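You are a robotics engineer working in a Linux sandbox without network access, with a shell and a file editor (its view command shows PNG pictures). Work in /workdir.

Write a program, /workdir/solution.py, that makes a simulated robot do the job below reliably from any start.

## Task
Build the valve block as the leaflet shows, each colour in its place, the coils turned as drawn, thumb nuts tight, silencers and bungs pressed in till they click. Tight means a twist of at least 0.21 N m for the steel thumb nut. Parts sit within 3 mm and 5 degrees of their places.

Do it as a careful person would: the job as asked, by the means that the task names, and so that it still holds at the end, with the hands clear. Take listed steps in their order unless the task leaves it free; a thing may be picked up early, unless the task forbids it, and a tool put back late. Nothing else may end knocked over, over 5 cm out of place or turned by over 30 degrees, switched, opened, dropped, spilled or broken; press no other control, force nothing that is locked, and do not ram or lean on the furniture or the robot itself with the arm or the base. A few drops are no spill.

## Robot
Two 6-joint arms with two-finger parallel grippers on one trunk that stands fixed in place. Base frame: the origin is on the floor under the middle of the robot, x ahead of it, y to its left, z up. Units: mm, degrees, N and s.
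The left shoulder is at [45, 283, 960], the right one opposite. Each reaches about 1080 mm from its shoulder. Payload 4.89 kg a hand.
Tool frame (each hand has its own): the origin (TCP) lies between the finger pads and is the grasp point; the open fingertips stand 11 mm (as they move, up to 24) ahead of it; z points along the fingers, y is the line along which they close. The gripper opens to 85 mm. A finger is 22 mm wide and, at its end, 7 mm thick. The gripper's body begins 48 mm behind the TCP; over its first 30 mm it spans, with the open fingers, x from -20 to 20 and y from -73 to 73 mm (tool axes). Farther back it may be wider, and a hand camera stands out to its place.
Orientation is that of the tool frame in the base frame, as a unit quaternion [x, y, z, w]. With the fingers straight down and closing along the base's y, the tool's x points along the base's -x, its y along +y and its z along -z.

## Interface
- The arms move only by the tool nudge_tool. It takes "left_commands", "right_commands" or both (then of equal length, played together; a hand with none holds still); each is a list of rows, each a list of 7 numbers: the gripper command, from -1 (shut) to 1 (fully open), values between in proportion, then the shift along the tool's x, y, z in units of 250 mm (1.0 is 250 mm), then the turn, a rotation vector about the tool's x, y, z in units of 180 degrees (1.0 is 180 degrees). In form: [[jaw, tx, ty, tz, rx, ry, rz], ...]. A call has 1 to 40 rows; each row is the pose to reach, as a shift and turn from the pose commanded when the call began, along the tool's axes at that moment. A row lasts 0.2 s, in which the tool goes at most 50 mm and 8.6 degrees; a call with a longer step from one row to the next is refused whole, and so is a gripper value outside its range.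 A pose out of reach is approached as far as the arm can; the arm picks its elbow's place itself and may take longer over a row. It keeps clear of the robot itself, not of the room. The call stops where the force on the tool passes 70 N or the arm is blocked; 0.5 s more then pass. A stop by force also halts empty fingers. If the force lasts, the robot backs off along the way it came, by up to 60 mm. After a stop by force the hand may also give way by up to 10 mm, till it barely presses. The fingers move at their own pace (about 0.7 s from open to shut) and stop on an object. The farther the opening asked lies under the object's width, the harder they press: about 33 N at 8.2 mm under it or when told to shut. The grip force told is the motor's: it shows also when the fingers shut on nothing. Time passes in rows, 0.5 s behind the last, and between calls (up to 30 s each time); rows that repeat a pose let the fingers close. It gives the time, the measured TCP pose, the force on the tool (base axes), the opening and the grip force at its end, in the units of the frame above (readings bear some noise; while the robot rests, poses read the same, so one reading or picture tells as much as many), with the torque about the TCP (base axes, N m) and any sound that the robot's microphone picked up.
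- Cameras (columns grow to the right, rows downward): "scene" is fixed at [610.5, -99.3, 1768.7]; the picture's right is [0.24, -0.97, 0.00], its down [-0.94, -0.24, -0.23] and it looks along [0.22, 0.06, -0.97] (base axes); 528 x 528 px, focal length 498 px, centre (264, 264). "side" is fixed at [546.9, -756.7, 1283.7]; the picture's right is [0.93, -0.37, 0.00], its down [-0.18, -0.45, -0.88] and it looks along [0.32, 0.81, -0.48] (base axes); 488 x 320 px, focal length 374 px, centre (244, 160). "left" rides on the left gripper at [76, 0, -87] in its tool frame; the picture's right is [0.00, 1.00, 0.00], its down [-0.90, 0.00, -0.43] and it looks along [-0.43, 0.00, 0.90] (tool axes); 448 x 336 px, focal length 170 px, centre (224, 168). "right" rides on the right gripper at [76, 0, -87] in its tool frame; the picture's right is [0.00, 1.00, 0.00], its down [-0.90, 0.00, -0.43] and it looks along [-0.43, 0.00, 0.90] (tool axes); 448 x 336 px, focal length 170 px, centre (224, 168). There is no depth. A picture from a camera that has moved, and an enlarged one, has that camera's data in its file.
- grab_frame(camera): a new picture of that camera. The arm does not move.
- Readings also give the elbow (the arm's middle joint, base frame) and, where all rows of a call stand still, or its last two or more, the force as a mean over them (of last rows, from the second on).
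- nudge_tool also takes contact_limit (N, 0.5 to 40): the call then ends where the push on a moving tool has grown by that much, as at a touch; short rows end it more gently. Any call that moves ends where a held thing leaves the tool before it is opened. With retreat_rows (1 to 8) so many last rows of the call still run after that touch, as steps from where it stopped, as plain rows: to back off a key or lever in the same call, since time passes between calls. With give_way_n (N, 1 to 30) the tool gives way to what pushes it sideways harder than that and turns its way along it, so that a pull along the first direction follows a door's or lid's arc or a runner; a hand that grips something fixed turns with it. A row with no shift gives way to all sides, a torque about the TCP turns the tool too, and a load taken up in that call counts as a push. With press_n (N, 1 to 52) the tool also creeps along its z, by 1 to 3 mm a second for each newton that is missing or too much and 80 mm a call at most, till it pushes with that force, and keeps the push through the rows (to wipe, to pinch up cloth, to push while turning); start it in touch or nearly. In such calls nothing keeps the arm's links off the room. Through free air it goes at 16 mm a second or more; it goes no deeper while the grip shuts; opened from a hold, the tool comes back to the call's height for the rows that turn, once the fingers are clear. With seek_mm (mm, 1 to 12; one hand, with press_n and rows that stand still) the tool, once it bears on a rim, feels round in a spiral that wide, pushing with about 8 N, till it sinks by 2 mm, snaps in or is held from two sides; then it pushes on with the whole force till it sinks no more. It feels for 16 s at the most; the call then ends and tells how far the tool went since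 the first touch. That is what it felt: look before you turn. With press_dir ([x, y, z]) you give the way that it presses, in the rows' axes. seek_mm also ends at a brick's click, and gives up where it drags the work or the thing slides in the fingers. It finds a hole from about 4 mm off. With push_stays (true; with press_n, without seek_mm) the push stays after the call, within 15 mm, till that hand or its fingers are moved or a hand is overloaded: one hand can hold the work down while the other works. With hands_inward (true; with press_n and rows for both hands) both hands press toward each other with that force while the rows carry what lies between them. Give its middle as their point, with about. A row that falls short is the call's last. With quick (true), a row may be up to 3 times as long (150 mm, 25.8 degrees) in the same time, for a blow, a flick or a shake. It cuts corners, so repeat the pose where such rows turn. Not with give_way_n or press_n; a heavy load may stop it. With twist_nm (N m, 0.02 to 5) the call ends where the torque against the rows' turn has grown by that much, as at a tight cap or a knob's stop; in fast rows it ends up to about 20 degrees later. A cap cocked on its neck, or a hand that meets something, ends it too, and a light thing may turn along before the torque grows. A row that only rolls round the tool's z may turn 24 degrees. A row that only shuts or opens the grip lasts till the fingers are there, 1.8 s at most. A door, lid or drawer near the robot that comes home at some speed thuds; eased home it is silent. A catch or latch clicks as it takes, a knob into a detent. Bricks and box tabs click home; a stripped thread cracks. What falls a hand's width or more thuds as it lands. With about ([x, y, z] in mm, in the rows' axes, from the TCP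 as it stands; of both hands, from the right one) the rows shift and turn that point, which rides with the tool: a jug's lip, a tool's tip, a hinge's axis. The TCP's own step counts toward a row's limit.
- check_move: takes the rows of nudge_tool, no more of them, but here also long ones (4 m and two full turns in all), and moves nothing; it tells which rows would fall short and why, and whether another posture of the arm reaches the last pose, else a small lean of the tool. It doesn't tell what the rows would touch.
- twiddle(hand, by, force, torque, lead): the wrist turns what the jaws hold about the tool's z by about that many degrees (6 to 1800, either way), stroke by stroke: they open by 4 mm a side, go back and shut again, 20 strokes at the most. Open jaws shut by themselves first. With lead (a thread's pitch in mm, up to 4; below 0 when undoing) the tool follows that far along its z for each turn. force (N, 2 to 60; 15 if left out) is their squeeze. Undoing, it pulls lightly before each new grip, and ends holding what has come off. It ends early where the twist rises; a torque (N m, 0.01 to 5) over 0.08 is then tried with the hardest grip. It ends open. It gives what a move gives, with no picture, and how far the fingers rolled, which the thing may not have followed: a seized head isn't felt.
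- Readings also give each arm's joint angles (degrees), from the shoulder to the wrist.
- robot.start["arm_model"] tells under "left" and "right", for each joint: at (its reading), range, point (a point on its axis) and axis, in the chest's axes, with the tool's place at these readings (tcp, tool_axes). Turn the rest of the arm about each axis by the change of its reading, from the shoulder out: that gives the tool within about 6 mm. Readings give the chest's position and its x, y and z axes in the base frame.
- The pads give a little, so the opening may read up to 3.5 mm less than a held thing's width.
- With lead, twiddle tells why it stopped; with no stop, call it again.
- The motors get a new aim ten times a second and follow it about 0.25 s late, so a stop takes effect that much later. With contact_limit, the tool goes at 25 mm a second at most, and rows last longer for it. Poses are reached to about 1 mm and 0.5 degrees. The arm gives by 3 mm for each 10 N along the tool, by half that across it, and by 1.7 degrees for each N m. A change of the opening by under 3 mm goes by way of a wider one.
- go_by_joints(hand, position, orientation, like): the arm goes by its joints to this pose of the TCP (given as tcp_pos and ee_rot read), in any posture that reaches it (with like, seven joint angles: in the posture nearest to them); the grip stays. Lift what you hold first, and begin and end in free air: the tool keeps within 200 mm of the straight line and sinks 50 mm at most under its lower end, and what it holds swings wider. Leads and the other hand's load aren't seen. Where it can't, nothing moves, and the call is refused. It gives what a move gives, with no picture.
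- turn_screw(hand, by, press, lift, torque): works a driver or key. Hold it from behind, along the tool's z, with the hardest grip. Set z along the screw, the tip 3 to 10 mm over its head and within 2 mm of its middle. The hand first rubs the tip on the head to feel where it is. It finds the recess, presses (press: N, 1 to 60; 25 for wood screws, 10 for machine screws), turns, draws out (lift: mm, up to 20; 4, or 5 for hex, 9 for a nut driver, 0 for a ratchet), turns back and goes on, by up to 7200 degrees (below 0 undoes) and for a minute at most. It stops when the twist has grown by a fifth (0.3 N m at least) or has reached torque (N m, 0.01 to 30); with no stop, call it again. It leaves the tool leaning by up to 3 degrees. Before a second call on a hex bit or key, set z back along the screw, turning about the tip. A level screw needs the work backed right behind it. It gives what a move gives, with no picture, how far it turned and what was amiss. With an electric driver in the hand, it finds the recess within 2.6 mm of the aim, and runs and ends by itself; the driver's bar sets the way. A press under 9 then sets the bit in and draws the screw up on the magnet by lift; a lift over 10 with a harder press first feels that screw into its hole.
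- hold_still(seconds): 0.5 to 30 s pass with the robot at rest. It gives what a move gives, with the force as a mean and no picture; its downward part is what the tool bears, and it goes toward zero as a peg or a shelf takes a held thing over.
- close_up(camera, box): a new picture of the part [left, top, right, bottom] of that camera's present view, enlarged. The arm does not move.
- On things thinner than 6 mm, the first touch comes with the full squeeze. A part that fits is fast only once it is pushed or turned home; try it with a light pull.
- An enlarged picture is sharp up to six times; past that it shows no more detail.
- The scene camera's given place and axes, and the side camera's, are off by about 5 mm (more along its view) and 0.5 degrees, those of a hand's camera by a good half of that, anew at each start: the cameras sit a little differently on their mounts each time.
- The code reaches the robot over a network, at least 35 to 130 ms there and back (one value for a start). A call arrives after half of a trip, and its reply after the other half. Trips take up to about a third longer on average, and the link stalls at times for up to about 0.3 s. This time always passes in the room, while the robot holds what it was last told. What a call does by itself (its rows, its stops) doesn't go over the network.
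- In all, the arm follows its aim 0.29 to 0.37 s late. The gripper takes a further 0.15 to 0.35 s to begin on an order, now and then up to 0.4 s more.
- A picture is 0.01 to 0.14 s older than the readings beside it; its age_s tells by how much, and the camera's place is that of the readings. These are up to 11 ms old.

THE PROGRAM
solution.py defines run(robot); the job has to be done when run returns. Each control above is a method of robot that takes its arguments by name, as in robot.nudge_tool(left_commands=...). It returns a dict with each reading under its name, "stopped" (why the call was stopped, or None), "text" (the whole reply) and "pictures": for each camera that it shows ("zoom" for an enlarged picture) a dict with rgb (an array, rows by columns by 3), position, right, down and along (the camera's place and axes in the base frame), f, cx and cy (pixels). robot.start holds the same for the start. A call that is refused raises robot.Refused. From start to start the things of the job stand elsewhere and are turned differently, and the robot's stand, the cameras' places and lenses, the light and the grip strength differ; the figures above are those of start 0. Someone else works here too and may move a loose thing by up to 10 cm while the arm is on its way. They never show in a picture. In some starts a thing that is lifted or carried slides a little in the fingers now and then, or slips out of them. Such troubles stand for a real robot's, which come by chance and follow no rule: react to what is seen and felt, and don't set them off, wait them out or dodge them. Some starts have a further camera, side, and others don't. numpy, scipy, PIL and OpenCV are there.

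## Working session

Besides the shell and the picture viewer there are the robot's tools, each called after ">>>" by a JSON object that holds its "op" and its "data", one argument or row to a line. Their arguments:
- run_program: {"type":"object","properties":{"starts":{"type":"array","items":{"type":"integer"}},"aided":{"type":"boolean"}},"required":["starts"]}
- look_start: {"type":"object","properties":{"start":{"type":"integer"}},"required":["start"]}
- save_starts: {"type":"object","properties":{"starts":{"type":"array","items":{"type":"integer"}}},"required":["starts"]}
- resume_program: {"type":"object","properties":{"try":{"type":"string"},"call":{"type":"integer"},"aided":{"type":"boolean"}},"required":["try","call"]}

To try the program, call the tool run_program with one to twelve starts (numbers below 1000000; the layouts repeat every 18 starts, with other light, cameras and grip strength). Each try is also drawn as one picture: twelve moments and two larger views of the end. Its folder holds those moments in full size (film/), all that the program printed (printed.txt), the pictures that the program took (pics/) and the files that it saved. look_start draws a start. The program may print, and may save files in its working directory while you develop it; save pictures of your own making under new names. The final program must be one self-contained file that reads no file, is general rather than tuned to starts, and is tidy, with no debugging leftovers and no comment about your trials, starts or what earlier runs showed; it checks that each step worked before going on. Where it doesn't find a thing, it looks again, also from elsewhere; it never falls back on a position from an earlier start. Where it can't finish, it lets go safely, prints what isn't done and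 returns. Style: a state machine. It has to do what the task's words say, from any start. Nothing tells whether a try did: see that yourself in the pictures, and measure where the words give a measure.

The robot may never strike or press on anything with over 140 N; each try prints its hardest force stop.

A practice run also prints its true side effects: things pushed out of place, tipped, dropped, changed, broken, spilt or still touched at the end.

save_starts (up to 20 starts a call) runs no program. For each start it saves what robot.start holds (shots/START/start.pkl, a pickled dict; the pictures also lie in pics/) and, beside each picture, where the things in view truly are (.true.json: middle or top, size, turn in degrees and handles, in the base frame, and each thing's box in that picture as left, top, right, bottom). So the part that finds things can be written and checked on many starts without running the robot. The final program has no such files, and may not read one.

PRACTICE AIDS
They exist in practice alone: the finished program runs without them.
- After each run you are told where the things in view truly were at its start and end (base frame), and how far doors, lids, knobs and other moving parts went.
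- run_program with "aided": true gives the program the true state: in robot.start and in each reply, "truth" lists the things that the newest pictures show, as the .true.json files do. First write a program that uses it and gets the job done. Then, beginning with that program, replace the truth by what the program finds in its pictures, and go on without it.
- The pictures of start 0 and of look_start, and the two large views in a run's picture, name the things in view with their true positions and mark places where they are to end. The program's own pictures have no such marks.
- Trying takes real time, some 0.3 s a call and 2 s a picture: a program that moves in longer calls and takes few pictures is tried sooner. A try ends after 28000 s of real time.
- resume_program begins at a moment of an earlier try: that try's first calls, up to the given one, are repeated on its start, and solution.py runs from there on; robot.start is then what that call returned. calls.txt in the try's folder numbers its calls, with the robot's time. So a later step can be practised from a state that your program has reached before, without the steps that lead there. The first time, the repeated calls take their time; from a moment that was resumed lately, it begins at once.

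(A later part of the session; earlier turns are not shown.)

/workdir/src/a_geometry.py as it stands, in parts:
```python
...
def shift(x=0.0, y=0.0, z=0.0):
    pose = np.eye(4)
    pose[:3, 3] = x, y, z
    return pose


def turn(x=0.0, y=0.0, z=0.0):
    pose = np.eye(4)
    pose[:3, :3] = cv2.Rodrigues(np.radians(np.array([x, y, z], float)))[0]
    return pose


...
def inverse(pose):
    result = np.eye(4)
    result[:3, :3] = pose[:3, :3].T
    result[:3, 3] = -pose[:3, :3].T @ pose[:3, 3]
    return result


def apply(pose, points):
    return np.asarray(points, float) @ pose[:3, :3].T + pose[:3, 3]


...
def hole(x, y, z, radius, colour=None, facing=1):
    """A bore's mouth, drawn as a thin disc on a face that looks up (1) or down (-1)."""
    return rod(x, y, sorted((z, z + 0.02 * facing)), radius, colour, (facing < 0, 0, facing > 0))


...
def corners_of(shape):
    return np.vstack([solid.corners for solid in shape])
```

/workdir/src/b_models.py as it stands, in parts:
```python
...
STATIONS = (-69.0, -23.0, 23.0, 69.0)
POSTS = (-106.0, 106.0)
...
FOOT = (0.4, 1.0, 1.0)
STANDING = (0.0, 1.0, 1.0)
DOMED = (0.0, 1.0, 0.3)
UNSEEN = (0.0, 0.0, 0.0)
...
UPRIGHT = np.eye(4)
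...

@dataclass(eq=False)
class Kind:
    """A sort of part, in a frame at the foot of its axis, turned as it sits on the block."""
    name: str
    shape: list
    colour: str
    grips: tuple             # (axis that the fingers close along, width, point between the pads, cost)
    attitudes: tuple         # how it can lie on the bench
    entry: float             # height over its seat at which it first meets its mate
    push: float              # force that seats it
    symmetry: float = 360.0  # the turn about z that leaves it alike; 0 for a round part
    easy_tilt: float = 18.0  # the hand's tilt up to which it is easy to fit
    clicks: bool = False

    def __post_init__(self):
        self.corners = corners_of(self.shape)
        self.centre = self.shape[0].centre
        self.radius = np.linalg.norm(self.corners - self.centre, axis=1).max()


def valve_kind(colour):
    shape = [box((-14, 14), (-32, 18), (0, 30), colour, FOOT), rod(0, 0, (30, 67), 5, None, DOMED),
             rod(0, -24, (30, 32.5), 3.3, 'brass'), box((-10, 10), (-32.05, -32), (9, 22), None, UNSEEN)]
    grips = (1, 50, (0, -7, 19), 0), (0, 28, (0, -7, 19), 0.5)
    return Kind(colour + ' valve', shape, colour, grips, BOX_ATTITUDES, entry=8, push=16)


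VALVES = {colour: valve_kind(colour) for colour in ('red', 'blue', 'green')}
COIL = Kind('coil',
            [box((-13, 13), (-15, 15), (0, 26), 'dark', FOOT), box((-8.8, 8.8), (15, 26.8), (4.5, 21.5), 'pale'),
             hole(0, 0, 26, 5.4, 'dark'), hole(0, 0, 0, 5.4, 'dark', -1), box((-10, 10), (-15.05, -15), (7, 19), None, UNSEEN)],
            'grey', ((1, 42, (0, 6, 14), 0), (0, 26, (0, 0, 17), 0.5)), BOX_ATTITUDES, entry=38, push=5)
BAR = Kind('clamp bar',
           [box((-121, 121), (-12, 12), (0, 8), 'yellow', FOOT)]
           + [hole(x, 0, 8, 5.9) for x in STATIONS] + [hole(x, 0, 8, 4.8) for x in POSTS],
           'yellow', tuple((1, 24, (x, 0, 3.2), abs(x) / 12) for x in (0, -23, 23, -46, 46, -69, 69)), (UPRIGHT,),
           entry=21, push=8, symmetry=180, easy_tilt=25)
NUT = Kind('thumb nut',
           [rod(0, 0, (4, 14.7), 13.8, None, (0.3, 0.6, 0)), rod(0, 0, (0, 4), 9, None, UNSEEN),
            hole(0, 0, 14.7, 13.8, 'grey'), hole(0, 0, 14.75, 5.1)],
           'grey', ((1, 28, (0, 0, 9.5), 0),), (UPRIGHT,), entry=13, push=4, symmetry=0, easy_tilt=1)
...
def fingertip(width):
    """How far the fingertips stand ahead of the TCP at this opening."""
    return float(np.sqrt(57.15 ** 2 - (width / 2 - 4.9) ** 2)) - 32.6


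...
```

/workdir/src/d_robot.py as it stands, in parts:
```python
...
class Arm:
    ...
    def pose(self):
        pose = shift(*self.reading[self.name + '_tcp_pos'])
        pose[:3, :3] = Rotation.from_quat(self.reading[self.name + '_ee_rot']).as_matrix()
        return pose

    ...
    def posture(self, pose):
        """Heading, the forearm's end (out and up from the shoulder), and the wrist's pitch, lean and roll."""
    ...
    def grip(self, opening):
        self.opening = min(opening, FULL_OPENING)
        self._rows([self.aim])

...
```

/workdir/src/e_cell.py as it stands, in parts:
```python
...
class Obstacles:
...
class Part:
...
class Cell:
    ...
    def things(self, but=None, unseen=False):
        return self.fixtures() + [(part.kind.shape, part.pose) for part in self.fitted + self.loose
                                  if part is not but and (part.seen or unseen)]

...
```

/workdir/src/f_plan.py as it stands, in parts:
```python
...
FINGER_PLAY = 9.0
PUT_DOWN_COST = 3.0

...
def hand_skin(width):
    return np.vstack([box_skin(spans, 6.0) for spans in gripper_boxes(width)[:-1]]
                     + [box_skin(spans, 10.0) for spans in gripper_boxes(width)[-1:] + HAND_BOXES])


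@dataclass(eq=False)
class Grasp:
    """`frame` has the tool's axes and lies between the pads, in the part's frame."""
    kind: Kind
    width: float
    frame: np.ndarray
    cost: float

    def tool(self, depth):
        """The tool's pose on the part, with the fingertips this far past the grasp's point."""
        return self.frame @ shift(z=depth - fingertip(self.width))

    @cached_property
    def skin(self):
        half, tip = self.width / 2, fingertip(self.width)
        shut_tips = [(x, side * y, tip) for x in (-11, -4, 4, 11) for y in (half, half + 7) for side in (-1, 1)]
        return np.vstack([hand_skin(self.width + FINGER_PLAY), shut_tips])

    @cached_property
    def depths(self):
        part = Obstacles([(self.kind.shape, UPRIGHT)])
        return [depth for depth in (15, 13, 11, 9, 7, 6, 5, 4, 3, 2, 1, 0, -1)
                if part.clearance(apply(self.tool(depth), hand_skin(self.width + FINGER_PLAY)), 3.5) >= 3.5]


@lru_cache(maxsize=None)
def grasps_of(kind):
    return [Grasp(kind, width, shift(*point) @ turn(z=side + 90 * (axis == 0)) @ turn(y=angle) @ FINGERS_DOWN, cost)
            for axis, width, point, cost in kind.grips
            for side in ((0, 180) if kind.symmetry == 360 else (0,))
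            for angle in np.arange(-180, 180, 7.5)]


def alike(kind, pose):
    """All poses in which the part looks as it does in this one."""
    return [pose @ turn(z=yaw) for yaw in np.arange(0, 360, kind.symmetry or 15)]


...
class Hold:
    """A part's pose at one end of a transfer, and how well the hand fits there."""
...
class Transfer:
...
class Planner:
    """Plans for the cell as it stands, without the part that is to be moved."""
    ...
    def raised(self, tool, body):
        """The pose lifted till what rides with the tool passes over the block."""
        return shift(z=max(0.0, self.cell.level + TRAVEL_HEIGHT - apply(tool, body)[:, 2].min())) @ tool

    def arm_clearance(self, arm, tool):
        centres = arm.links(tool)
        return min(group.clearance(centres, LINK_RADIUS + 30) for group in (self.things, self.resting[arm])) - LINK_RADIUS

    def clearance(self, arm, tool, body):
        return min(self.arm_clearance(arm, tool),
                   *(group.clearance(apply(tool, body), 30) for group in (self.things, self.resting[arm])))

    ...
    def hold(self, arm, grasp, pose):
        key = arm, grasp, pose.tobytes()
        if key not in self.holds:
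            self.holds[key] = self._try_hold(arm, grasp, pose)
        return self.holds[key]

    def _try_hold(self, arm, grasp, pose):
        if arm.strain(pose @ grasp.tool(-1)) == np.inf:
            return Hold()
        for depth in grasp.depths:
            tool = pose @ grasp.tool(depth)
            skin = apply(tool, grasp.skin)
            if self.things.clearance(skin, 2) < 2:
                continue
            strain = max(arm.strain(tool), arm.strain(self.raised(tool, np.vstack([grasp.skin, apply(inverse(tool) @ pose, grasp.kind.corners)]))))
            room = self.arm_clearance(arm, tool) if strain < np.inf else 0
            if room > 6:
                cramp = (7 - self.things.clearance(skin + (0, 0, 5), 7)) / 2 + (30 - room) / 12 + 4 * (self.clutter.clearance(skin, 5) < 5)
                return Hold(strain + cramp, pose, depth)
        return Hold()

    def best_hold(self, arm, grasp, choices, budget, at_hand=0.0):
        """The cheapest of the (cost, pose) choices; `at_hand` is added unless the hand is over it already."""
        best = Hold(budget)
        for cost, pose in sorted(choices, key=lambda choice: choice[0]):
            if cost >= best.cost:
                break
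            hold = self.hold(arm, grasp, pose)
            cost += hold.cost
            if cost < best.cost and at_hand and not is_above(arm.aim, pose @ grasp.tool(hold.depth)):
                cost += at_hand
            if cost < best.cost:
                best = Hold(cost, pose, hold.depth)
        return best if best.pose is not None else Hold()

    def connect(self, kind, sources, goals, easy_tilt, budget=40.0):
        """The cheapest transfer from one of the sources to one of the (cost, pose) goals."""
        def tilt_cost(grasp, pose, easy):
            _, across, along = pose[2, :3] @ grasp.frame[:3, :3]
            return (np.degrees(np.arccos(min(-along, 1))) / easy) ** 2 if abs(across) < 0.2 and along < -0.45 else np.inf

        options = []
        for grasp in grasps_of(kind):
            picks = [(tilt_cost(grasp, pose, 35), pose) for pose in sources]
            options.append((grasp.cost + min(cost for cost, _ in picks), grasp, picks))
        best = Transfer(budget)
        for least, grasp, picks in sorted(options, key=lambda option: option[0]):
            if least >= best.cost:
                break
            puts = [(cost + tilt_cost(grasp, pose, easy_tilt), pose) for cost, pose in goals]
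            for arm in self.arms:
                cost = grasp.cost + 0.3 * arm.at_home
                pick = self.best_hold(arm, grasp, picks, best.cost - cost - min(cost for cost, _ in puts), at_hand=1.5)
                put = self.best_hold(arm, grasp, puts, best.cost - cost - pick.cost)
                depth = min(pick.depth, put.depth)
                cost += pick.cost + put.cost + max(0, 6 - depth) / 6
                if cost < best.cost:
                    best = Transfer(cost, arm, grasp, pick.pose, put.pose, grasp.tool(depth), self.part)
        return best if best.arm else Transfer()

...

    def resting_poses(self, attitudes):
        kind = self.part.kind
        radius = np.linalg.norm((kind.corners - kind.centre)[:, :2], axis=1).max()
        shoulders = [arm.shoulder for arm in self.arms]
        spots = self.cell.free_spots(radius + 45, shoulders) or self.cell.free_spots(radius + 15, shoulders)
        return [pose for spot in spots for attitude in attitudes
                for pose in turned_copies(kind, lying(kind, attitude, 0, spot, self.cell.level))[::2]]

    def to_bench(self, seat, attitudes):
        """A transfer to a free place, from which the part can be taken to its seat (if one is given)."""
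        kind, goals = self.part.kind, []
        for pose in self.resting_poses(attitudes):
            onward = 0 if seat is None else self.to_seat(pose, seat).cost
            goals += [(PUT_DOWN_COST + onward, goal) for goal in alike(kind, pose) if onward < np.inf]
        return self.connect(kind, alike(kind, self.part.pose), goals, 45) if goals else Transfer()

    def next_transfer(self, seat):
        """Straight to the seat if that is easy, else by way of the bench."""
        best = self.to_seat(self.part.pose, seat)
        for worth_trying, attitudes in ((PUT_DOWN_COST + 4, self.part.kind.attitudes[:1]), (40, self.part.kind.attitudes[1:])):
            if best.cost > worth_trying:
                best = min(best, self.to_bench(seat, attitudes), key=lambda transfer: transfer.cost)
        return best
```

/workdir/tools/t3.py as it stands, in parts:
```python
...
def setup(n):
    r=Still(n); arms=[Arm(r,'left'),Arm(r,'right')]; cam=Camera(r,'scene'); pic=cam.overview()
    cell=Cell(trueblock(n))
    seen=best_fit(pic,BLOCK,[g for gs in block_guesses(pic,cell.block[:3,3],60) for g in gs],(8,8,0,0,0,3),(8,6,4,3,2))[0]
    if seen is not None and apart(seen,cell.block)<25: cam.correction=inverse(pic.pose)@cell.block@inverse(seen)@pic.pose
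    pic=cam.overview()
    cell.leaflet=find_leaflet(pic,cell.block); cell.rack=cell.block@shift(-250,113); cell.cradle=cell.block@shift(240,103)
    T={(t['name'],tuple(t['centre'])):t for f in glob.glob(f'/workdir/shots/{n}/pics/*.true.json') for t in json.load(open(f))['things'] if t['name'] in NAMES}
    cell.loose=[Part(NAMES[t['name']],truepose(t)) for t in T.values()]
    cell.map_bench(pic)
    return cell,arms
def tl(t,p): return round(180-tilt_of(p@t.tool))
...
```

View /tmp/a.png

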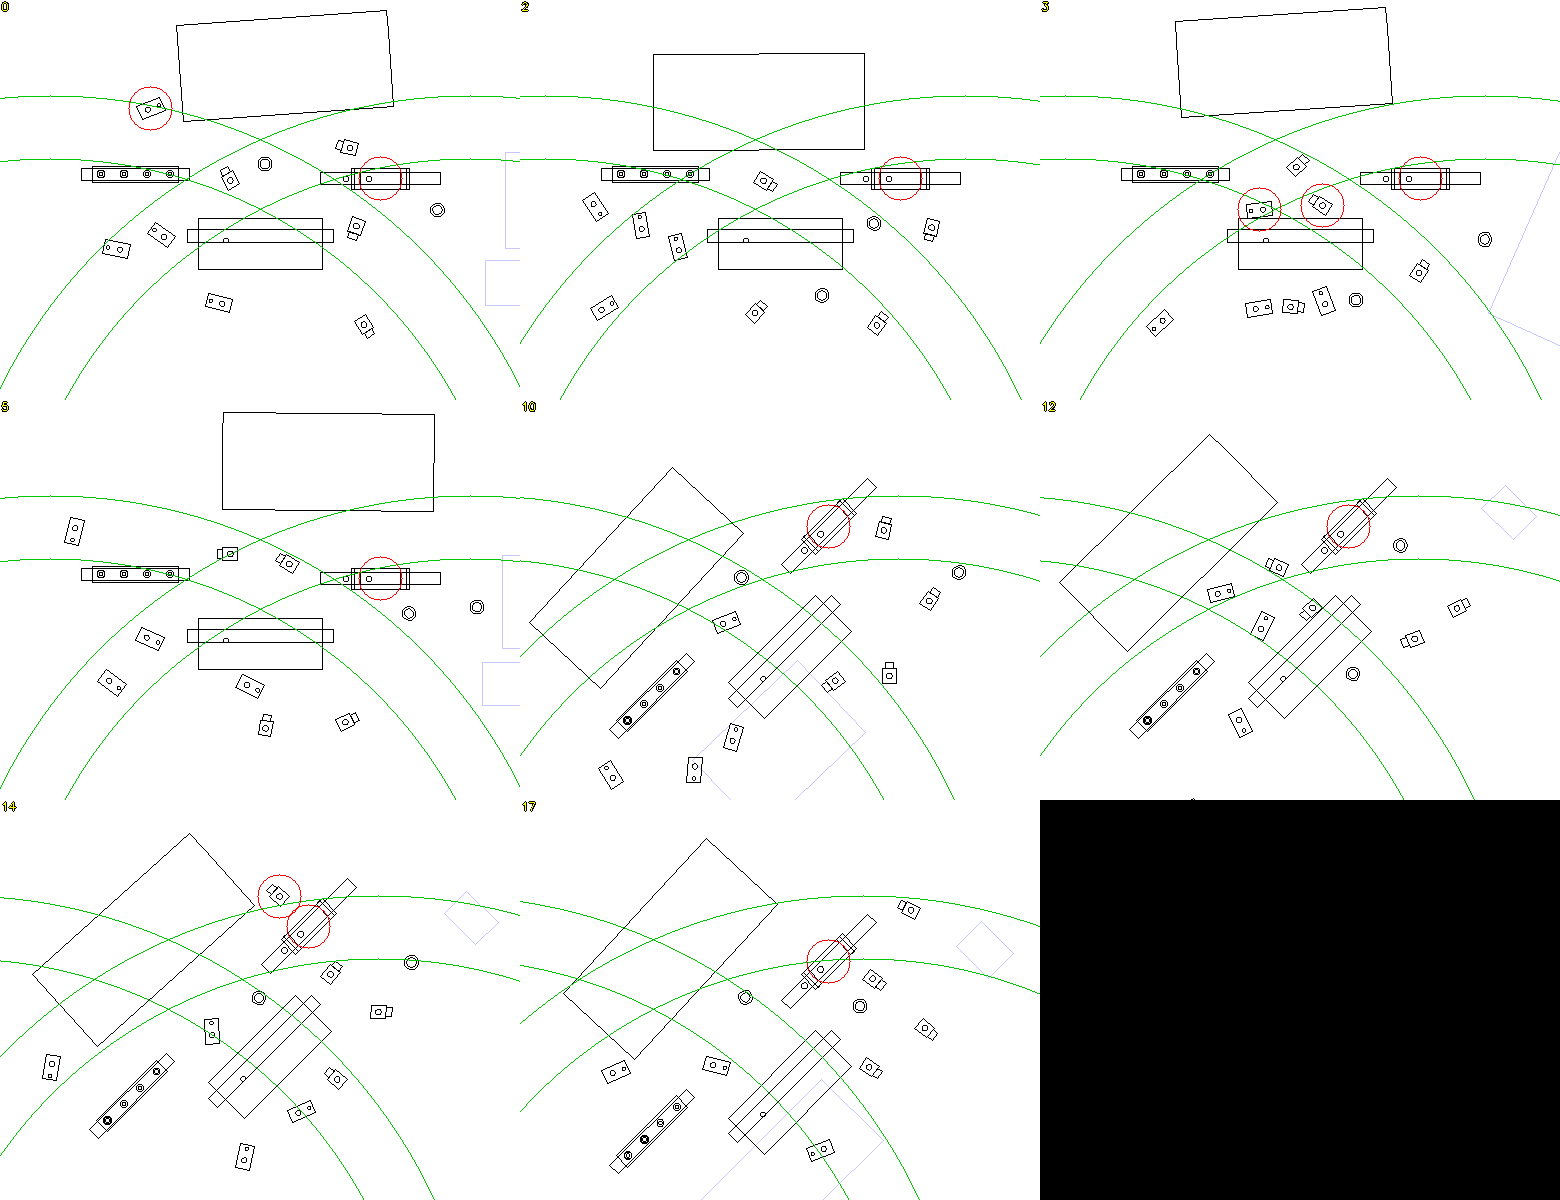

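```bash
cd /workdir && python - <<'E'
s=open('src/b_models.py').read()
a=s.index("@dataclass(eq=False)\nclass Kind"); b=s.index("KINDS = ")
s=s[:a]+'''@dataclass
class Grip:
    """A way to hold a part. The fingers close along the part's y, turned by `yaw` and `lean`."""
    width: float
    point: tuple
    yaw: float = 0.0
    lean: float = 0.0
    cost: float = 0.0
    exact: bool = True       # firm and true enough to fit the part, not just to move it


def rough_grips(outline, height, yaws=range(0, 360, 15)):
    """Grips from all sides on a cross-section with these corners."""
    rim = np.linspace(outline, np.roll(outline, 1, axis=0), 20).reshape(-1, 2)
    grips = []
    for yaw in yaws:
        across = rim @ turn(z=yaw)[:2, :2]
        reach = across[np.abs(across[:, 0]) < 13, 1]
        point = apply(turn(z=yaw), (0, (reach.min() + reach.max()) / 2, height))
        grips += [Grip(round(np.ptp(reach)), point, yaw, lean, 2.5, False) for lean in (0, -15, 15)]
    return grips


@dataclass(eq=False)
class Kind:
    """A sort of part, in a frame at the foot of its axis, turned as it sits on the block."""
    name: str
    shape: list
    colour: str
    grips: list
    attitudes: tuple         # how it can lie on the bench
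    entry: float             # height over its seat at which it first meets its mate
    push: float              # force that seats it
    symmetry: float = 360.0  # the turn about z that leaves it alike; 0 for a round part
    easy_tilt: float = 18.0  # the hand's tilt up to which it is easy to fit
    clicks: bool = False

    def __post_init__(self):
        self.corners = corners_of(self.shape)
        self.centre = self.shape[0].centre
        self.radius = np.linalg.norm(self.corners - self.centre, axis=1).max()


def valve_kind(colour):
    shape = [box((-14, 14), (-32, 18), (0, 30), colour, FOOT), rod(0, 0, (30, 67), 5, None, DOMED),
             rod(0, -24, (30, 32.5), 3.3, 'brass'), box((-10, 10), (-32.05, -32), (9, 22), None, UNSEEN)]
    grips = ([Grip(50, (0, -7, 19), yaw) for yaw in (0, 180)] + [Grip(28, (0, -7, 19), yaw, exact=False) for yaw in (90, 270)]
             + rough_grips(shape[1].corners[:, :2], 54))
    return Kind(colour + ' valve', shape, colour, grips, BOX_ATTITUDES, entry=8, push=16)


VALVES = {colour: valve_kind(colour) for colour in ('red', 'blue', 'green')}
COIL = Kind('coil',
            [box((-13, 13), (-15, 15), (0, 26), 'dark', FOOT), box((-8.8, 8.8), (15, 26.8), (4.5, 21.5), 'pale'),
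             hole(0, 0, 26, 5.4, 'dark'), hole(0, 0, 0, 5.4, 'dark', -1), box((-10, 10), (-15.05, -15), (7, 19), None, UNSEEN)],
            'grey',
            [Grip(42, (0, 6, 14), yaw) for yaw in (0, 180)] + [Grip(26, (0, 0, 17), yaw, exact=False) for yaw in (90, 270)]
            + rough_grips([(-13, -15), (13, -15), (13, 15), (9, 15), (9, 27), (-9, 27), (-9, 15), (-13, 15)], 15),
            BOX_ATTITUDES, entry=38, push=5)
BAR = Kind('clamp bar',
           [box((-121, 121), (-12, 12), (0, 8), 'yellow', FOOT)]
           + [hole(x, 0, 8, 5.9) for x in STATIONS] + [hole(x, 0, 8, 4.8) for x in POSTS],
           'yellow', [Grip(24, (x, 0, 3.2), cost=abs(x) / 12) for x in range(-72, 73, 8)], (UPRIGHT,),
           entry=21, push=8, symmetry=180, easy_tilt=25)
NUT = Kind('thumb nut',
           [rod(0, 0, (4, 14.7), 13.8, None, (0.3, 0.6, 0)), rod(0, 0, (0, 4), 9, None, UNSEEN),
            hole(0, 0, 14.7, 13.8, 'grey'), hole(0, 0, 14.75, 5.1)],
           'grey', [Grip(28, (0, 0, 9.5), lean=lean, exact=not lean) for lean in (0, -10, 10)], (UPRIGHT,),
           entry=13, push=4, symmetry=0, easy_tilt=1)
SILENCER = Kind('silencer',
                [rod(0, 0, (21, 40.5), 6.9, 'bronze', STANDING, 5.4), rod(0, 0, (12, 21), 7.8, 'brass', FOOT),
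                 rod(0, 0, (0, 12), 3.8, 'brass', (0.3, 1, 0))],
                'bronze', [Grip(16, (0, 0, 18.5))], (turn(x=95),), entry=12, push=20, symmetry=0, clicks=True)
BUNG = Kind('bung',
            [rod(0, 0, (12, 27.7), 6.8, 'orange', FOOT), rod(0, 0, (0, 12), 3.8, 'orange', (0.3, 1, 0))],
            'orange', [Grip(14, (0, 0, 21))], (turn(x=90), turn(x=180)), entry=12, push=20, symmetry=0, clicks=True)
'''+s[b:]
open('src/b_models.py','w').write(s)

s=open('src/f_plan.py').read()
a=s.index("@dataclass(eq=False)\nclass Grasp"); b=s.index("def alike")
s=s[:a]+'''class Grasp:
    """A grip with the hand tilted by `angle` about the line along which the fingers close."""

    def __init__(self, kind, grip, angle):
        self.kind, self.width, self.cost, self.exact = kind, grip.width, grip.cost, grip.exact
        self.frame = shift(*grip.point) @ turn(z=grip.yaw) @ turn(x=grip.lean) @ turn(y=angle) @ FINGERS_DOWN

    def tool(self, depth):
        """The tool's pose on the part, with the fingertips this far past the grip's point."""
        return self.frame @ shift(z=depth - fingertip(self.width))

    @cached_property
    def skin(self):
        half, tip = self.width / 2, fingertip(self.width)
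        shut_tips = [(x, side * y, tip) for x in (-11, -4, 4, 11) for y in (half, half + 7) for side in (-1, 1)]
        return np.vstack([hand_skin(self.width + FINGER_PLAY), shut_tips])

    @cached_property
    def depths(self):
        """The depths, shallowest first, at which the open hand keeps clear of the part itself."""
        part, skin = Obstacles([(self.kind.shape, UPRIGHT)]), hand_skin(self.width + FINGER_PLAY)
        return list(itertools.takewhile(lambda depth: part.clearance(apply(self.tool(depth), skin), 2.5) >= 2.5,
                                        (-1, 0, 1, 2, 3, 4, 5, 6, 7, 9, 11, 14)))


@lru_cache(maxsize=None)
def grasps_of(kind):
    return [Grasp(kind, grip, angle) for grip in kind.grips for angle in np.arange(-180, 180, 7.5)]


'''+s[b:]
a=s.index("    def _try_hold"); b=s.index("    def best_hold")
s=s[:a]+'''    def _try_hold(self, arm, grasp, pose):
        if arm.strain(pose @ grasp.tool(-1)) == np.inf:
            return Hold()
        free = itertools.takewhile(lambda depth: self.things.clearance(apply(pose @ grasp.tool(depth), grasp.skin), 2) >= 2, grasp.depths)
        for depth in reversed(list(free)):
            tool = pose @ grasp.tool(depth)
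            strain = max(arm.strain(tool), arm.strain(self.raised(tool, apply(inverse(tool) @ pose, grasp.kind.corners))))
            room = self.arm_clearance(arm, tool) if strain < np.inf else 0
            if room > 6:
                skin = apply(tool, grasp.skin)
                cramp = (7 - self.things.clearance(skin + (0, 0, 5), 7)) / 2 + (30 - room) / 12
                return Hold(strain + cramp + 4 * (self.clutter.clearance(skin, 5) < 5), pose, depth)
        return Hold()

'''+s[b:]
a=s.index("    def connect"); b=s.index("        best = Transfer(budget)")
s=s[:a]+'''    def connect(self, grasps, sources, goals, easy_tilt):
        """The cheapest transfer from one of the sources to one of the (cost, pose) goals."""
        def tilt_costs(poses, easy):
            _, across, along = np.einsum('pi,gij->jgp', np.array(poses)[:, 2, :3], frames)
            costs = (np.degrees(np.arccos(np.clip(-along, -1, 1))) / easy) ** 2 + 10 * np.abs(across)
            return np.where((np.abs(across) < 0.3) & (along < -0.45), costs, np.inf)

        frames = np.array([grasp.frame[:3, :3] for grasp in grasps])
        goal_costs, goals = zip(*goals)
        pick_costs = tilt_costs(sources, 35) + [[grasp.cost] for grasp in grasps]
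        put_costs = tilt_costs(goals, easy_tilt) + goal_costs
        least = pick_costs.min(axis=1) + put_costs.min(axis=1)
        best = Transfer(HOPELESS)
        for number in np.argsort(least):
            if least[number] >= best.cost:
                break
            grasp = grasps[number]
            for arm in self.arms:
                budget = best.cost - 0.3 * arm.at_home
                pick = self.best_hold(arm, grasp, zip(pick_costs[number], sources), budget - put_costs[number].min(), at_hand=1.5)
                put = self.best_hold(arm, grasp, zip(put_costs[number], goals), budget - pick.cost)
                depth = min(pick.depth, put.depth)
                cost = 0.3 * arm.at_home + pick.cost + put.cost + max(0, 6 - depth) / 6
                if cost < best.cost:
                    best = Transfer(cost, arm, grasp, pick.pose, put.pose, grasp.tool(depth), self.part)
        return best if best.arm else Transfer()

    def to_seat(self, pose, seat):
        kind = self.part.kind
        grasps = [grasp for grasp in grasps_of(kind) if grasp.exact]
        transfer = self.connect(grasps, alike(kind, pose), [(0, goal) for goal in alike(kind, seat)], kind.easy_tilt)
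        transfer.seats = True
        return transfer

'''+s[s.index("    def resting_poses"):]
s=s.replace("return self.connect(kind, alike(kind, self.part.pose), goals, 45)","return self.connect(grasps_of(kind), alike(kind, self.part.pose), goals, 45)")
s=s.replace("PUT_DOWN_COST = 3.0","PUT_DOWN_COST, HOPELESS = 3.0, 40.0").replace("(40, self.part","(HOPELESS, self.part")
open('src/f_plan.py','w').write(s)
s=open('tools/t3.py').read()
s=s.replace("    return cell,arms","    cell.clutter=[]\n    return cell,arms")
open('tools/t3.py','w').write(s)
E
export OMP_NUM_THREADS=1 OPENBLAS_NUM_THREADS=1; (python tools/t3.py 0 2 3 5 7 > /tmp/o1 2>&1 & python tools/t3.py 10 11 12 14 17 > /tmp/o2 2>&1; wait; cat /tmp/o1 /tmp/o2)
```

```text
0 [ 56. 232.] 0 29s red:l0 w50 c2 | blu:l0 w50 c2 | blu:l45 w10 c11-> | blu:r0 w50 c2 | gre:l15 w50 c3 | coi:l0 w42 c2 | coi:r15 w42 c3 | coi:r30 w42 c8-> | coi:r0 w42 c2 | coi:l22 w26 c9-> | coi:r0 w42 c2 | cla:r8 w24 c4 | thu:r0 w28 c6-> | thu:l0 w28 c2 | thu:r30 w28 c9-> | thu:r0 w28 c2 | sil:l8 w16 c2 | sil:l8 w16 c2 | bun:l8 w14 c2 | bun:l15 w14 c3
2 [-43. 160.] 0 13s red:l0 w50 c2 | blu:l8 w50 c2 | blu:l15 w50 c3 | gre:l15 w50 c4 | coi:l0 w42 c2 | coi:r0 w42 c2 | coi:r0 w42 c2 | coi:r15 w47 c12-> | coi:r0 w42 c2 | cla:r0 w24 c3 | thu:l0 w28 c2 | thu:r0 w28 c2 | sil:l8 w16 c2 | sil:l8 w16 c3 | bun:l15 w14 c3 | bun:l15 w14 c3
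3 [-27. 240.] 0 31s red:r0 w28 c15-> | red:r37 w50 c11 | blu:r8 w50 c2 | blu:l8 w10 c9-> | blu:r0 w50 c2 | gre:r0 w50 c2 | coi:l0 w42 c2 | coi:r0 w42 c2 | coi:r22 w42 c5 | coi:r0 w47 c11-> | coi:r0 w42 c2 | cla:r0 w24 c3 | thu:l0 w28 c2 | thu:r0 w28 c2 | sil:l8 w16 c2 | sil:l8 w16 c3 | bun:l15 w14 c3 | bun:l15 w14 c3
5 [134. 240.] 0 26s red:l22 w28 c7-> | red:l0 w50 c2 | blu:l0 w50 c2 | blu:l8 w50 c2 | gre:l15 w50 c3 | coi:l0 w42 c2 | coi:l0 w42 c2 | coi:r30 w26 c8-> | coi:r0 w42 c2 | coi:l30 w47 c10-> | coi:r0 w42 c2 | cla:r8 w24 c4 | thu:r0 w28 c6-> | thu:l0 w28 c2 | thu:r0 w28 c2 | sil:l8 w16 c2 | sil:l8 w16 c2 | bun:l8 w14 c2 | bun:l15 w14 c3
7 [  3. 216.] 0 27s red:l8 w28 c6-> | red:l0 w50 c2 | blu:r8 w50 c2 | blu:l0 w50 c3 | gre:l0 w50 c2 | coi:l0 w42 c2 | coi:l8 w42 c2 | coi:l8 w26 c6-> | coi:l0 w42 c2 | coi:l38 w42 c11-> | coi:l0 w42 c2 | cla:l15 w24 c4 | thu:l0 w28 c3 | thu:l30 w28 c10-> | thu:l0 w28 c2 | sil:l0 w16 c2 | sil:l0 w16 c2 | bun:l0 w14 c2 | bun:l0 w14 c2
10 [-101.  206.] 0 19s red:r0 w50 c2 | blu:r0 w50 c2 | blu:r0 w50 c2 | gre:r0 w50 c2 | coi:r0 w42 c2 | coi:r0 w42 c2 | coi:r0 w42 c2 | coi:r30 w26 c7-> | coi:r0 w42 c2 | clamp bar NONE!! | thu:r0 w28 c3 | thu:r15 w28 c7-> | thu:r0 w28 c2 | sil:r0 w16 c2 | sil:r0 w16 c2 | bun:r0 w14 c2 | bun:r0 w14 c2
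11 [ 62. 202.] 0 22s red:l22 w10 c9-> | red:l0 w50 c2 | blu:l0 w50 c2 | blu:l45 w28 c10-> | blu:r0 w50 c2 | gre:l15 w50 c3 | coi:l0 w42 c2 | coi:r15 w42 c2 | coi:r0 w42 c2 | coi:r0 w42 c2 | cla:r8 w24 c4 | thu:r0 w28 c6-> | thu:l0 w28 c2 | thu:r25 w28 c14-> | thu:r0 w28 c2 | sil:l8 w16 c2 | sil:l8 w16 c2 | bun:l8 w14 c2 | bun:l15 w14 c3
12 [-39. 238.] 0 17s red:r0 w50 c2 | blu:r0 w50 c2 | blu:r15 w50 c4 | gre:r0 w50 c2 | coi:r0 w42 c2 | coi:r0 w42 c2 | coi:r15 w42 c4 | coil NONE!! | clamp bar NONE!! | thu:r0 w28 c2 | thu:r15 w28 c7-> | thu:r0 w28 c2 | sil:r0 w16 c2 | sil:r0 w16 c2 | bun:r0 w14 c2 | bun:r0 w14 c2
14 [-19. 221.] 0 26s red:r0 w50 c2 | blu:r0 w50 c2 | blu:r0 w50 c2 | gre:l0 w50 c6-> | gre:r0 w50 c2 | coi:r0 w42 c2 | coi:r0 w42 c2 | coi:r8 w42 c2 | coi:r52 w33 c17-> | coi:r0 w42 c2 | clamp bar NONE!! | thu:r0 w28 c2 | thu:r8 w28 c7-> | thu:r0 w28 c2 | sil:r0 w16 c2 | sil:r0 w16 c2 | bun:r0 w14 c2 | bun:r0 w14 c2
17 [ 38. 249.] 0 20s red:r0 w50 c2 | blu:r0 w50 c2 | blu:r0 w50 c2 | gre:r0 w50 c2 | coi:r0 w42 c2 | coi:r0 w42 c2 | coi:r0 w42 c2 | coi:r38 w42 c9-> | coi:r0 w42 c2 | cla:r8 w24 c4 | thu:r0 w28 c2 | thu:r0 w28 c2 | sil:r0 w16 c2 | sil:r0 w16 c2 | bun:r0 w14 c2 | bun:r0 w14 c2
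```

```bash
cd /workdir && cat > /tmp/c.py <<'E'
exec(open('/workdir/tools/t3.py').read().split("if __name__")[0])
cell,arms=setup(10); a=arms[1]
bar=[p for p in cell.loose if p.kind is BAR][0]
cell.loose=[p for p in cell.loose if p.kind in(BAR,NUT,SILENCER,BUNG)]
cell.fitted=[Part(k,cell.block@s) for k,s in BUILD_ORDER[:8]]
pl=Planner(cell,arms,bar)
for lean in (0,-10,10):
 print('lean',lean)
 for x in (-92,-84,-76,-68,-60,-40,-32,-24,-16,-8,0,8):
  o=[]
  for ang in (0,-7.5,-15,-22.5,-30,-37.5,-45):
    g=Grasp(BAR,Grip(24,(x,0,3.2),lean=lean),ang); T=bar.pose@g.tool(0); q=a.posture(T)
    S=cell.block@BUILD_ORDER[8][1]@g.tool(-1)
    o.append('%d %4.1f %4.1f'%(np.hypot(*q[1:3]),pl.things.clearance(apply(bar.pose@g.tool(-1),g.skin),9),pl.things.clearance(apply(S,g.skin),9)))
  print('%4d'%x,' | '.join(o))
E
python /tmp/c.py; grep -n -i "bar" runs/007_start0/printed.txt | cut -c1-200; cat exp/e2.py | tail -15; ls runs/007_start0/pics | head -50
```

```text
lean 0
 -92 839  9.0  4.2 | 820  9.0  3.4 | 803  9.0  3.4 | 788  9.0  3.5 | 776  7.3  3.6 | 767  3.4  3.9 | 762  3.4  4.3
 -84 843  9.0  4.2 | 824  9.0  4.7 | 807  9.0  4.9 | 792  9.0  4.8 | 779  9.0  4.7 | 770  3.9  4.6 | 765  3.4  4.4
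 -76 847  9.0  4.2 | 828  9.0  3.7 | 811  9.0  3.1 | 796  9.0  2.6 | 783  9.0  2.0 | 774  9.0  1.5 | 769  3.4  1.1
 -68 852  5.6  4.2 | 832  5.8  2.8 | 815  6.2  1.3 | 799  6.8 -0.1 | 787  7.6 -1.4 | 778  8.5 -2.7 | 772  3.4 -3.0
 -60 856 -0.8  4.2 | 837  0.6  2.8 | 819  2.0  1.3 | 803  3.3 -0.1 | 791  4.6 -1.4 | 781  5.3 -2.7 | 776  5.9 -3.0
 -40 868 -0.8  4.2 | 848 -1.3  4.7 | 829 -1.9  4.9 | 813 -2.4  4.8 | 800 -3.0  3.9 | 790 -3.8  2.9 | 785 -3.7  3.1
 -32 872 -0.8  4.2 | 852 -1.6  3.7 | 834 -1.7  3.1 | 818 -1.4  2.6 | 804 -1.1  2.0 | 794 -2.8  1.5 | 789 -3.4  1.1
 -24 877  6.4  4.2 | 857  5.6  2.8 | 838  4.9  1.3 | 822  4.5 -0.1 | 808  3.6 -1.4 | 798  1.5 -2.7 | 792  0.7 -3.0
 -16 882  9.0  4.2 | 861  9.0  2.8 | 842  9.0  1.3 | 826  9.0 -0.1 | 812  8.3 -1.4 | 802  5.8 -2.7 | 796  4.9 -3.0
  -8 887  9.0  4.2 | 866  9.0  2.8 | 847  9.0  1.3 | 830  9.0 -0.1 | 816  8.6 -1.4 | 806  7.3 -2.7 | 800  6.1 -3.0
   0 891  9.0  4.2 | 870  9.0  2.8 | 851  9.0  1.3 | 834  9.0 -0.1 | 820  8.6 -0.0 | 810  7.3  0.7 | 804  6.1  1.5
   8 896  9.0  4.2 | 875  9.0  4.7 | 856  9.0  4.9 | 839  9.0  4.8 | 825  8.6  4.7 | 814  7.3  4.6 | 808  6.1  4.3
lean -10
 -92 880  9.0  2.1 | 860  9.0  3.2 | 842  9.0  2.9 | 825  9.0  2.7 | 809  9.0  2.7 | 796  7.9  2.8 | 787  6.7  3.0
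 -84 884  9.0  2.1 | 864  9.0  2.2 | 846  9.0  2.5 | 828  9.0  2.7 | 813  9.0  2.9 | 800  7.9  3.1 | 790  6.7  3.2
 -76 888  9.0  2.1 | 868  9.0  1.4 | 849  9.0  1.0 | 832  9.0  0.5 | 816  9.0 -0.0 | 803  7.9 -0.5 | 793  6.7 -1.0
 -68 892  5.6  2.1 | 872  5.8  0.7 | 853  6.2 -0.7 | 835  6.8 -2.1 | 820  7.6 -3.4 | 806  7.9 -4.2 | 797  6.7 -4.4
 -60 897 -2.4  2.1 | 876 -1.6  0.7 | 857 -1.3 -0.7 | 839 -0.0 -2.1 | 823  1.2 -3.4 | 810  2.3 -4.2 | 800  3.3 -4.4
 -40 908 -2.9  2.1 | 887 -3.7  2.6 | 867 -4.3  3.1 | 849 -4.3  3.1 | 832 -4.2  2.9 | 819 -4.0  2.9 | 809 -3.7  1.5
 -32 912 -1.6  2.1 | 891 -1.7  1.6 | 871 -1.7  1.0 | 853 -2.3  0.5 | 836 -3.7 -0.0 | 822 -3.7 -0.2 | 812 -3.4 -0.5
 -24 917  6.4  2.1 | 895  5.0  0.7 | 875  3.9 -0.7 | 857  2.4 -1.5 | 840  1.6 -2.0 | 826  1.0 -2.7 | 816 -0.2 -3.5
 -16 921  9.0  2.1 | 900  9.0  0.7 | 880  8.0 -0.7 | 861  6.6 -2.1 | 844  5.2 -3.4 | 830  3.9 -4.2 | 820  2.7 -4.4
  -8 926  9.0  2.1 | 904  9.0  0.7 | 884  8.0 -0.7 | 865  6.6 -2.1 | 848  5.2 -3.4 | 834  3.9 -4.2 | 823  2.7 -4.4
   0 930  9.0  2.1 | 909  9.0  0.7 | 888  8.0 -0.7 | 869  6.6 -0.5 | 852  5.2 -0.0 | 838  3.9  0.3 | 827  2.7  0.8
   8 935  9.0  2.1 | 913  9.0  2.2 | 892  8.0  2.5 | 873  6.6  2.7 | 856  5.2  2.9 | 842  3.9  3.1 | 831  2.7  1.5
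lean 10
 -92 799  9.0  2.1 | 781  9.0  3.2 | 766  7.8  2.9 | 754  8.3  2.7 | 745  2.6  2.7 | 740 -4.5  2.8 | 739 -3.8  3.0
 -84 804  9.0  2.1 | 786  9.0  2.2 | 770  8.1  2.5 | 758  6.9  2.7 | 749  3.1  2.9 | 743 -2.5  3.1 | 743 -4.2  3.2
 -76 808  9.0  2.1 | 790  9.0  1.4 | 774  9.0  1.0 | 762  7.5  0.5 | 752  8.0 -0.0 | 747  1.9 -0.5 | 746 -4.1 -1.0
 -68 813  5.6  2.1 | 795  5.8  0.7 | 779  6.2 -0.7 | 766  6.8 -2.1 | 756  7.0 -3.4 | 751  1.9 -4.2 | 750 -4.1 -4.4
 -60 818 -2.4  2.1 | 799 -2.1  0.7 | 783 -1.3 -0.7 | 770 -0.0 -2.1 | 760  1.2 -3.4 | 755  2.3 -4.2 | 754  3.3 -4.4
 -40 830 -2.9  2.1 | 810 -3.7  2.6 | 794 -4.3  3.1 | 780 -4.3  3.1 | 770 -4.2  2.9 | 764 -4.0  2.9 | 763 -3.7  1.5
 -32 835 -1.6  2.1 | 815 -1.7  1.6 | 798 -1.7  1.0 | 785 -2.3  0.5 | 774 -3.7 -0.0 | 768 -3.7 -0.2 | 767 -3.4 -0.5
 -24 839  6.4  2.1 | 820  5.0  0.7 | 803  3.5 -0.7 | 789  2.4 -1.5 | 778  1.6 -2.0 | 772  1.0 -2.7 | 770 -0.4 -3.5
 -16 844  9.0  2.1 | 825  9.0  0.7 | 807  8.0 -0.7 | 793  6.6 -2.1 | 783  5.2 -3.4 | 776  3.9 -4.2 | 774  2.7 -4.4
  -8 849  9.0  2.1 | 829  9.0  0.7 | 812  8.0 -0.7 | 798  6.6 -2.1 | 787  5.2 -3.4 | 780  3.9 -4.2 | 778  2.7 -4.4
   0 854  9.0  2.1 | 834  9.0  0.7 | 817  8.0 -0.7 | 802  6.6 -0.5 | 791  5.2 -0.0 | 784  3.9  0.3 | 782  2.7  0.8
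   8 859  9.0  2.1 | 839  9.0  2.2 | 821  8.0  2.5 | 807  6.6  2.7 | 796  5.2  2.9 | 789  3.9  3.1 | 786  2.7  1.5
68:BAR
81:TRUTH bar [([840.0, 1.0, 830.0], -90.0, 0, [826.0, 834.0])]
84:TRUTH bar [([840.0, 1.0, 830.0], -90.0, 0, [826.0, 834.0])]
87:TRUTH bar [([840.0, 1.0, 830.0], -90.0, 0, [826.0, 834.0])]
    b.move(h,down([600,350,1000]))
    h='right'
    print('BAR')
    b.pick(h,[943,-240,773],90,0,40)
    b.over(h,[840,0,870],90,0)
    b.shift(h,[0,0,-30],step=2,contact_limit=5);b.truth('bar',h)
    for f in (8,): b.still(h,5,press_n=f)
    b.zoom(h,b.T(h)[:3,3]+[0,0,-15],1); b.truth('bar',h)
    b.grip(h,36); b.shift(h,[0,0,70]); b.truth('bar',h)
    print('NUT')
    b.pick(h,[881,-354,767],0,0,44)
    b.over(h,[840,-106,878],0,0)
    b.shift(h,[0,0,-20],step=2,contact_limit=3);b.truth('nut',h)
    b.zoom('side',[840,-106,850],6)
    b.save()
000_left.json
000_left.png
000_right.json
000_right.png
000_scene.json
000_scene.png
000_side.json
000_side.png
009_zoom.json
009_zoom.png
014_zoom.json
014_zoom.png
016_left.json
016_left.png
023_zoom.json
023_zoom.png
024_left.json
024_left.png
027_left.json
027_left.png
036_zoom.json
036_zoom.png
041_zoom.json
041_zoom.png
044_left.json
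044_left.png
047_zoom.json
047_zoom.png
048_left.json
048_left.png
052_left.json
052_left.png
061_zoom.json
061_zoom.png
066_zoom.json
066_zoom.png
068_left.json
068_left.png
075_zoom.json
075_zoom.png
076_left.json
076_left.png
079_left.json
079_left.png
090_zoom.json
090_zoom.png
094_zoom.json
094_zoom.png
097_right.json
097_right.png
```

```bash
cd /workdir && sed -n 68,90p runs/007_start0/printed.txt | cut -c1-200; cat >> /tmp/c.py <<'E'
print()
for x,ang in ((8,-37.5),(8,-45),(4,-37.5),(4,-45),(-84,-22.5)):
    g=Grasp(BAR,Grip(24,(x,0,3.2)),ang); T=bar.pose@g.tool(0)
    print(x,ang,g.depths,a.posture(T),a.strain(T),a.strain(shift(z=113)@T),pl.arm_clearance(a,T),[pl.hold(a,g,p).cost for p in alike(BAR,cell.block@BUILD_ORDER[8][1])])
    g=Grasp(BAR,Grip(24,(x,0,3.2),180),-ang); T=bar.pose@g.tool(0)
    print(x,ang,g.depths,a.posture(T),a.strain(T),a.strain(shift(z=113)@T),pl.arm_clearance(a,T),[pl.hold(a,g,p).cost for p in alike(BAR,cell.block@BUILD_ORDER[8][1])])
E
python /tmp/c.py | tail -10; ls runs/007_start0/pics | tail -30 | tr '\n' ' '
```

```text
BAR
  [12 rows 3.7s] t 95.9 [942.6, -239.7, 900.9] [-0.707, 0.707, 0.003, -0.001] F [0.4, -0.8, 0.3] M [-0.02, 0.02, 0.0] w 39.8 0.1 []
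  [5 rows 1.6s] t 97.7 [944.0, -240.7, 817.4] [-0.707, 0.707, -0.004, 0.001] F [-0.1, -0.6, 0.0] M [-0.01, 0.0, -0.01] w 39.8 0.0 []
  [4 rows 2.0s] t 99.3 [942.2, -240.4, 772.4] [0.707, -0.707, -0.002, 0.001] F [-0.4, 0.5, 0.4] M [0.0, 0.01, 0.04] w 39.8 0.1 []
  [1 rows 1.5s] t 100.7 [942.2, -240.4, 772.5] [0.707, -0.707, -0.002, 0.001] F [-0.2, -0.4, 0.3] M [-0.01, 0.02, 0.03] w 24.0 32.7 []
  [6 rows 2.5s] t 102.7 [943.1, -239.2, 792.5] [0.707, -0.707, -0.002, 0.001] F [0.1, 0.4, -0.5] M [0.01, 0.05, 0.01] w 24.0 33.5 []
  [3 rows 2.1s] t 104.0 [942.3, -243.6, 908.7] [0.707, -0.707, -0.001, 0.0] F [0.8, 0.6, -0.7] M [-0.01, 0.0, 0.02] w 24.0 33.3 []
  zoom 9 right  1.6s
  [6 rows 3.2s] t 106.1 [841.0, 1.4, 909.0] [0.707, -0.707, -0.002, 0.001] F [-0.7, -0.2, -1.5] M [-0.03, 0.01, -0.01] w 24.0 32.4 []
  [3 rows 2.2s] t 107.5 [839.4, 1.9, 876.3] [-0.707, 0.707, -0.004, 0.001] F [-0.1, -0.3, 0.5] M [0.02, -0.04, -0.01] w 24.0 32.9 []
  [3 rows 2.1s] t 108.9 [840.2, -0.3, 870.7] [-0.707, 0.707, 0.002, -0.001] F [-0.5, 0.0, 0.2] M [0.03, 0.0, 0.02] w 24.0 33.0 []
  zoom 10 right  1.1s
  [15 rows 6.4s] t 113.0 [840.3, 0.5, 844.5] [-0.707, 0.707, 0.002, -0.001] F [0.2, -0.1, 0.8] M [-0.05, -0.02, 0.03] w 24.0 33.2 ["stopped in row 15 (right hand): the force on the tool changed by as 
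TRUTH bar [([840.0, 1.0, 830.0], -90.0, 0, [826.0, 834.0])]
  [5 rows 3.4s] t 114.9 [840.3, 0.5, 844.5] [-0.707, 0.707, 0.001, 0.0] F [-0.2, 0.0, 7.1] M [-0.05, 0.05, 0.03] w 24.0 32.7 []
  zoom 11 right  1.3s
TRUTH bar [([840.0, 1.0, 830.0], -90.0, 0, [826.0, 834.0])]
  [1 rows 2.8s] t 116.9 [840.3, 0.5, 844.5] [-0.707, 0.707, 0.002, -0.001] F [-0.4, 0.2, 0.4] M [0.01, 0.01, -0.01] w 36.0 0.1 []
  [2 rows 1.3s] t 118.0 [840.2, -0.5, 907.6] [-0.707, 0.707, 0.002, 0.001] F [-1.0, -0.1, 0.6] M [0.01, 0.0, 0.02] w 36.0 0.0 []
TRUTH bar [([840.0, 1.0, 830.0], -90.0, 0, [826.0, 834.0])]
NUT
  [12 rows 3.1s] t 121.3 [879.5, -352.2, 905.2] [-0.002, 1.0, 0.0, -0.003] F [0.0, -0.1, 0.3] M [0.02, -0.02, 0.02] w 43.9 0.1 []
  [5 rows 2.9s] t 123.1 [882.8, -354.0, 809.8] [0.003, 1.0, 0.0, 0.002] F [-0.1, 0.1, 0.2] M [0.03, 0.02, 0.03] w 43.9 0.0 []
8 -37.5 [-1, 0, 1, 2, 3, 4, 5, 6, 7, 9, 11, 14] [  7.3  813.95 -34.16 -25.14 -28.8  -45.75] 1.9778077324304377 inf 30.0 [np.float64(1.4108761983086424), np.float64(2.9263510724459034)]
8 -37.5 [-1, 0, 1, 2, 3, 4, 5, 6, 7, 9, 11, 14] [  7.3  813.95 -34.16 -25.14 -28.8  134.25] 2.5840078710526084 inf 30.0 [np.float64(1.737549210161493), np.float64(2.127183154443882)]
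8 -45 [-1, 0, 1, 2, 3, 4, 5, 6, 7, 9] [  8.64 805.82 -65.63 -30.66 -34.71 -43.84] 1.565827231838451 1.48064791396273 1.3656650981706662 [np.float64(1.521320343559637), np.float64(4.549034497258859)]
8 -45 [-1, 0, 1, 2, 3, 4, 5, 6, 7, 9, 11, 14] [  8.64 805.82 -65.63 -30.66 -34.71 136.16] 2.2197863735636374 2.1346070556879164 1.3656650981707799 [np.float64(1.8694594686682358), np.float64(3.643155328432895)]
4 -37.5 [-1, 0, 1, 2, 3, 4, 5, 6, 7, 9, 11, 14] [  7.5  811.91 -34.   -25.04 -28.88 -45.96] 1.841185443313202 inf 30.0 [np.float64(1.5256110185208058), np.float64(3.0456169684317334)]
4 -37.5 [-1, 0, 1, 2, 3, 4, 5, 6, 7, 9, 11, 14] [  7.5  811.91 -34.   -25.04 -28.88 134.04] 2.442190685192987 inf 30.0 [np.float64(1.8466969552231425), np.float64(2.243273608386664)]
4 -45 [-1, 0, 1, 2, 3, 4, 5, 6, 7, 9] [  8.84 803.83 -65.45 -30.54 -34.81 -44.06] 1.4325387532720242 1.3488894594249587 1.5518124605262074 [inf, inf]
4 -45 [-1, 0, 1, 2, 3, 4, 5, 6, 7, 9, 11, 14] [  8.84 803.83 -65.45 -30.54 -34.81 135.94] 2.081064716508182 1.9974154226611165 1.5518124605262074 [inf, inf]
-84 -22.5 [-1, 0, 1, 2, 3, 4, 5, 6, 7, 9, 11, 14] [  8.93 792.02  19.36 -13.71 -18.02 -51.75] 0.48391861458029933 1.2003672826286675 30.0 [np.float64(1.0349243673425121), np.float64(3.083367813080777)]
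-84 -22.5 [-1, 0, 1, 2, 3, 4, 5, 6, 7, 9, 11, 14] [  8.93 792.02  19.36 -13.71 -18.02 128.25] 0.9402397335341774 1.6566884015825456 30.0 [np.float64(1.2037089213536134), np.float64(2.354740686904818)]
066_zoom.json 066_zoom.png 068_left.json 068_left.png 075_zoom.json 075_zoom.png 076_left.json 076_left.png 079_left.json 079_left.png 090_zoom.json 090_zoom.png 094_zoom.json 094_zoom.png 097_right.json 097_right.png 099_zoom.json 099_zoom.png 100_right.json 100_right.png 103_right.json 103_right.png 112_zoom.json 112_zoom.png 116_zoom.json 116_zoom.png 119_right.json 119_right.png 120_zoom.json 120_zoom.png 
```

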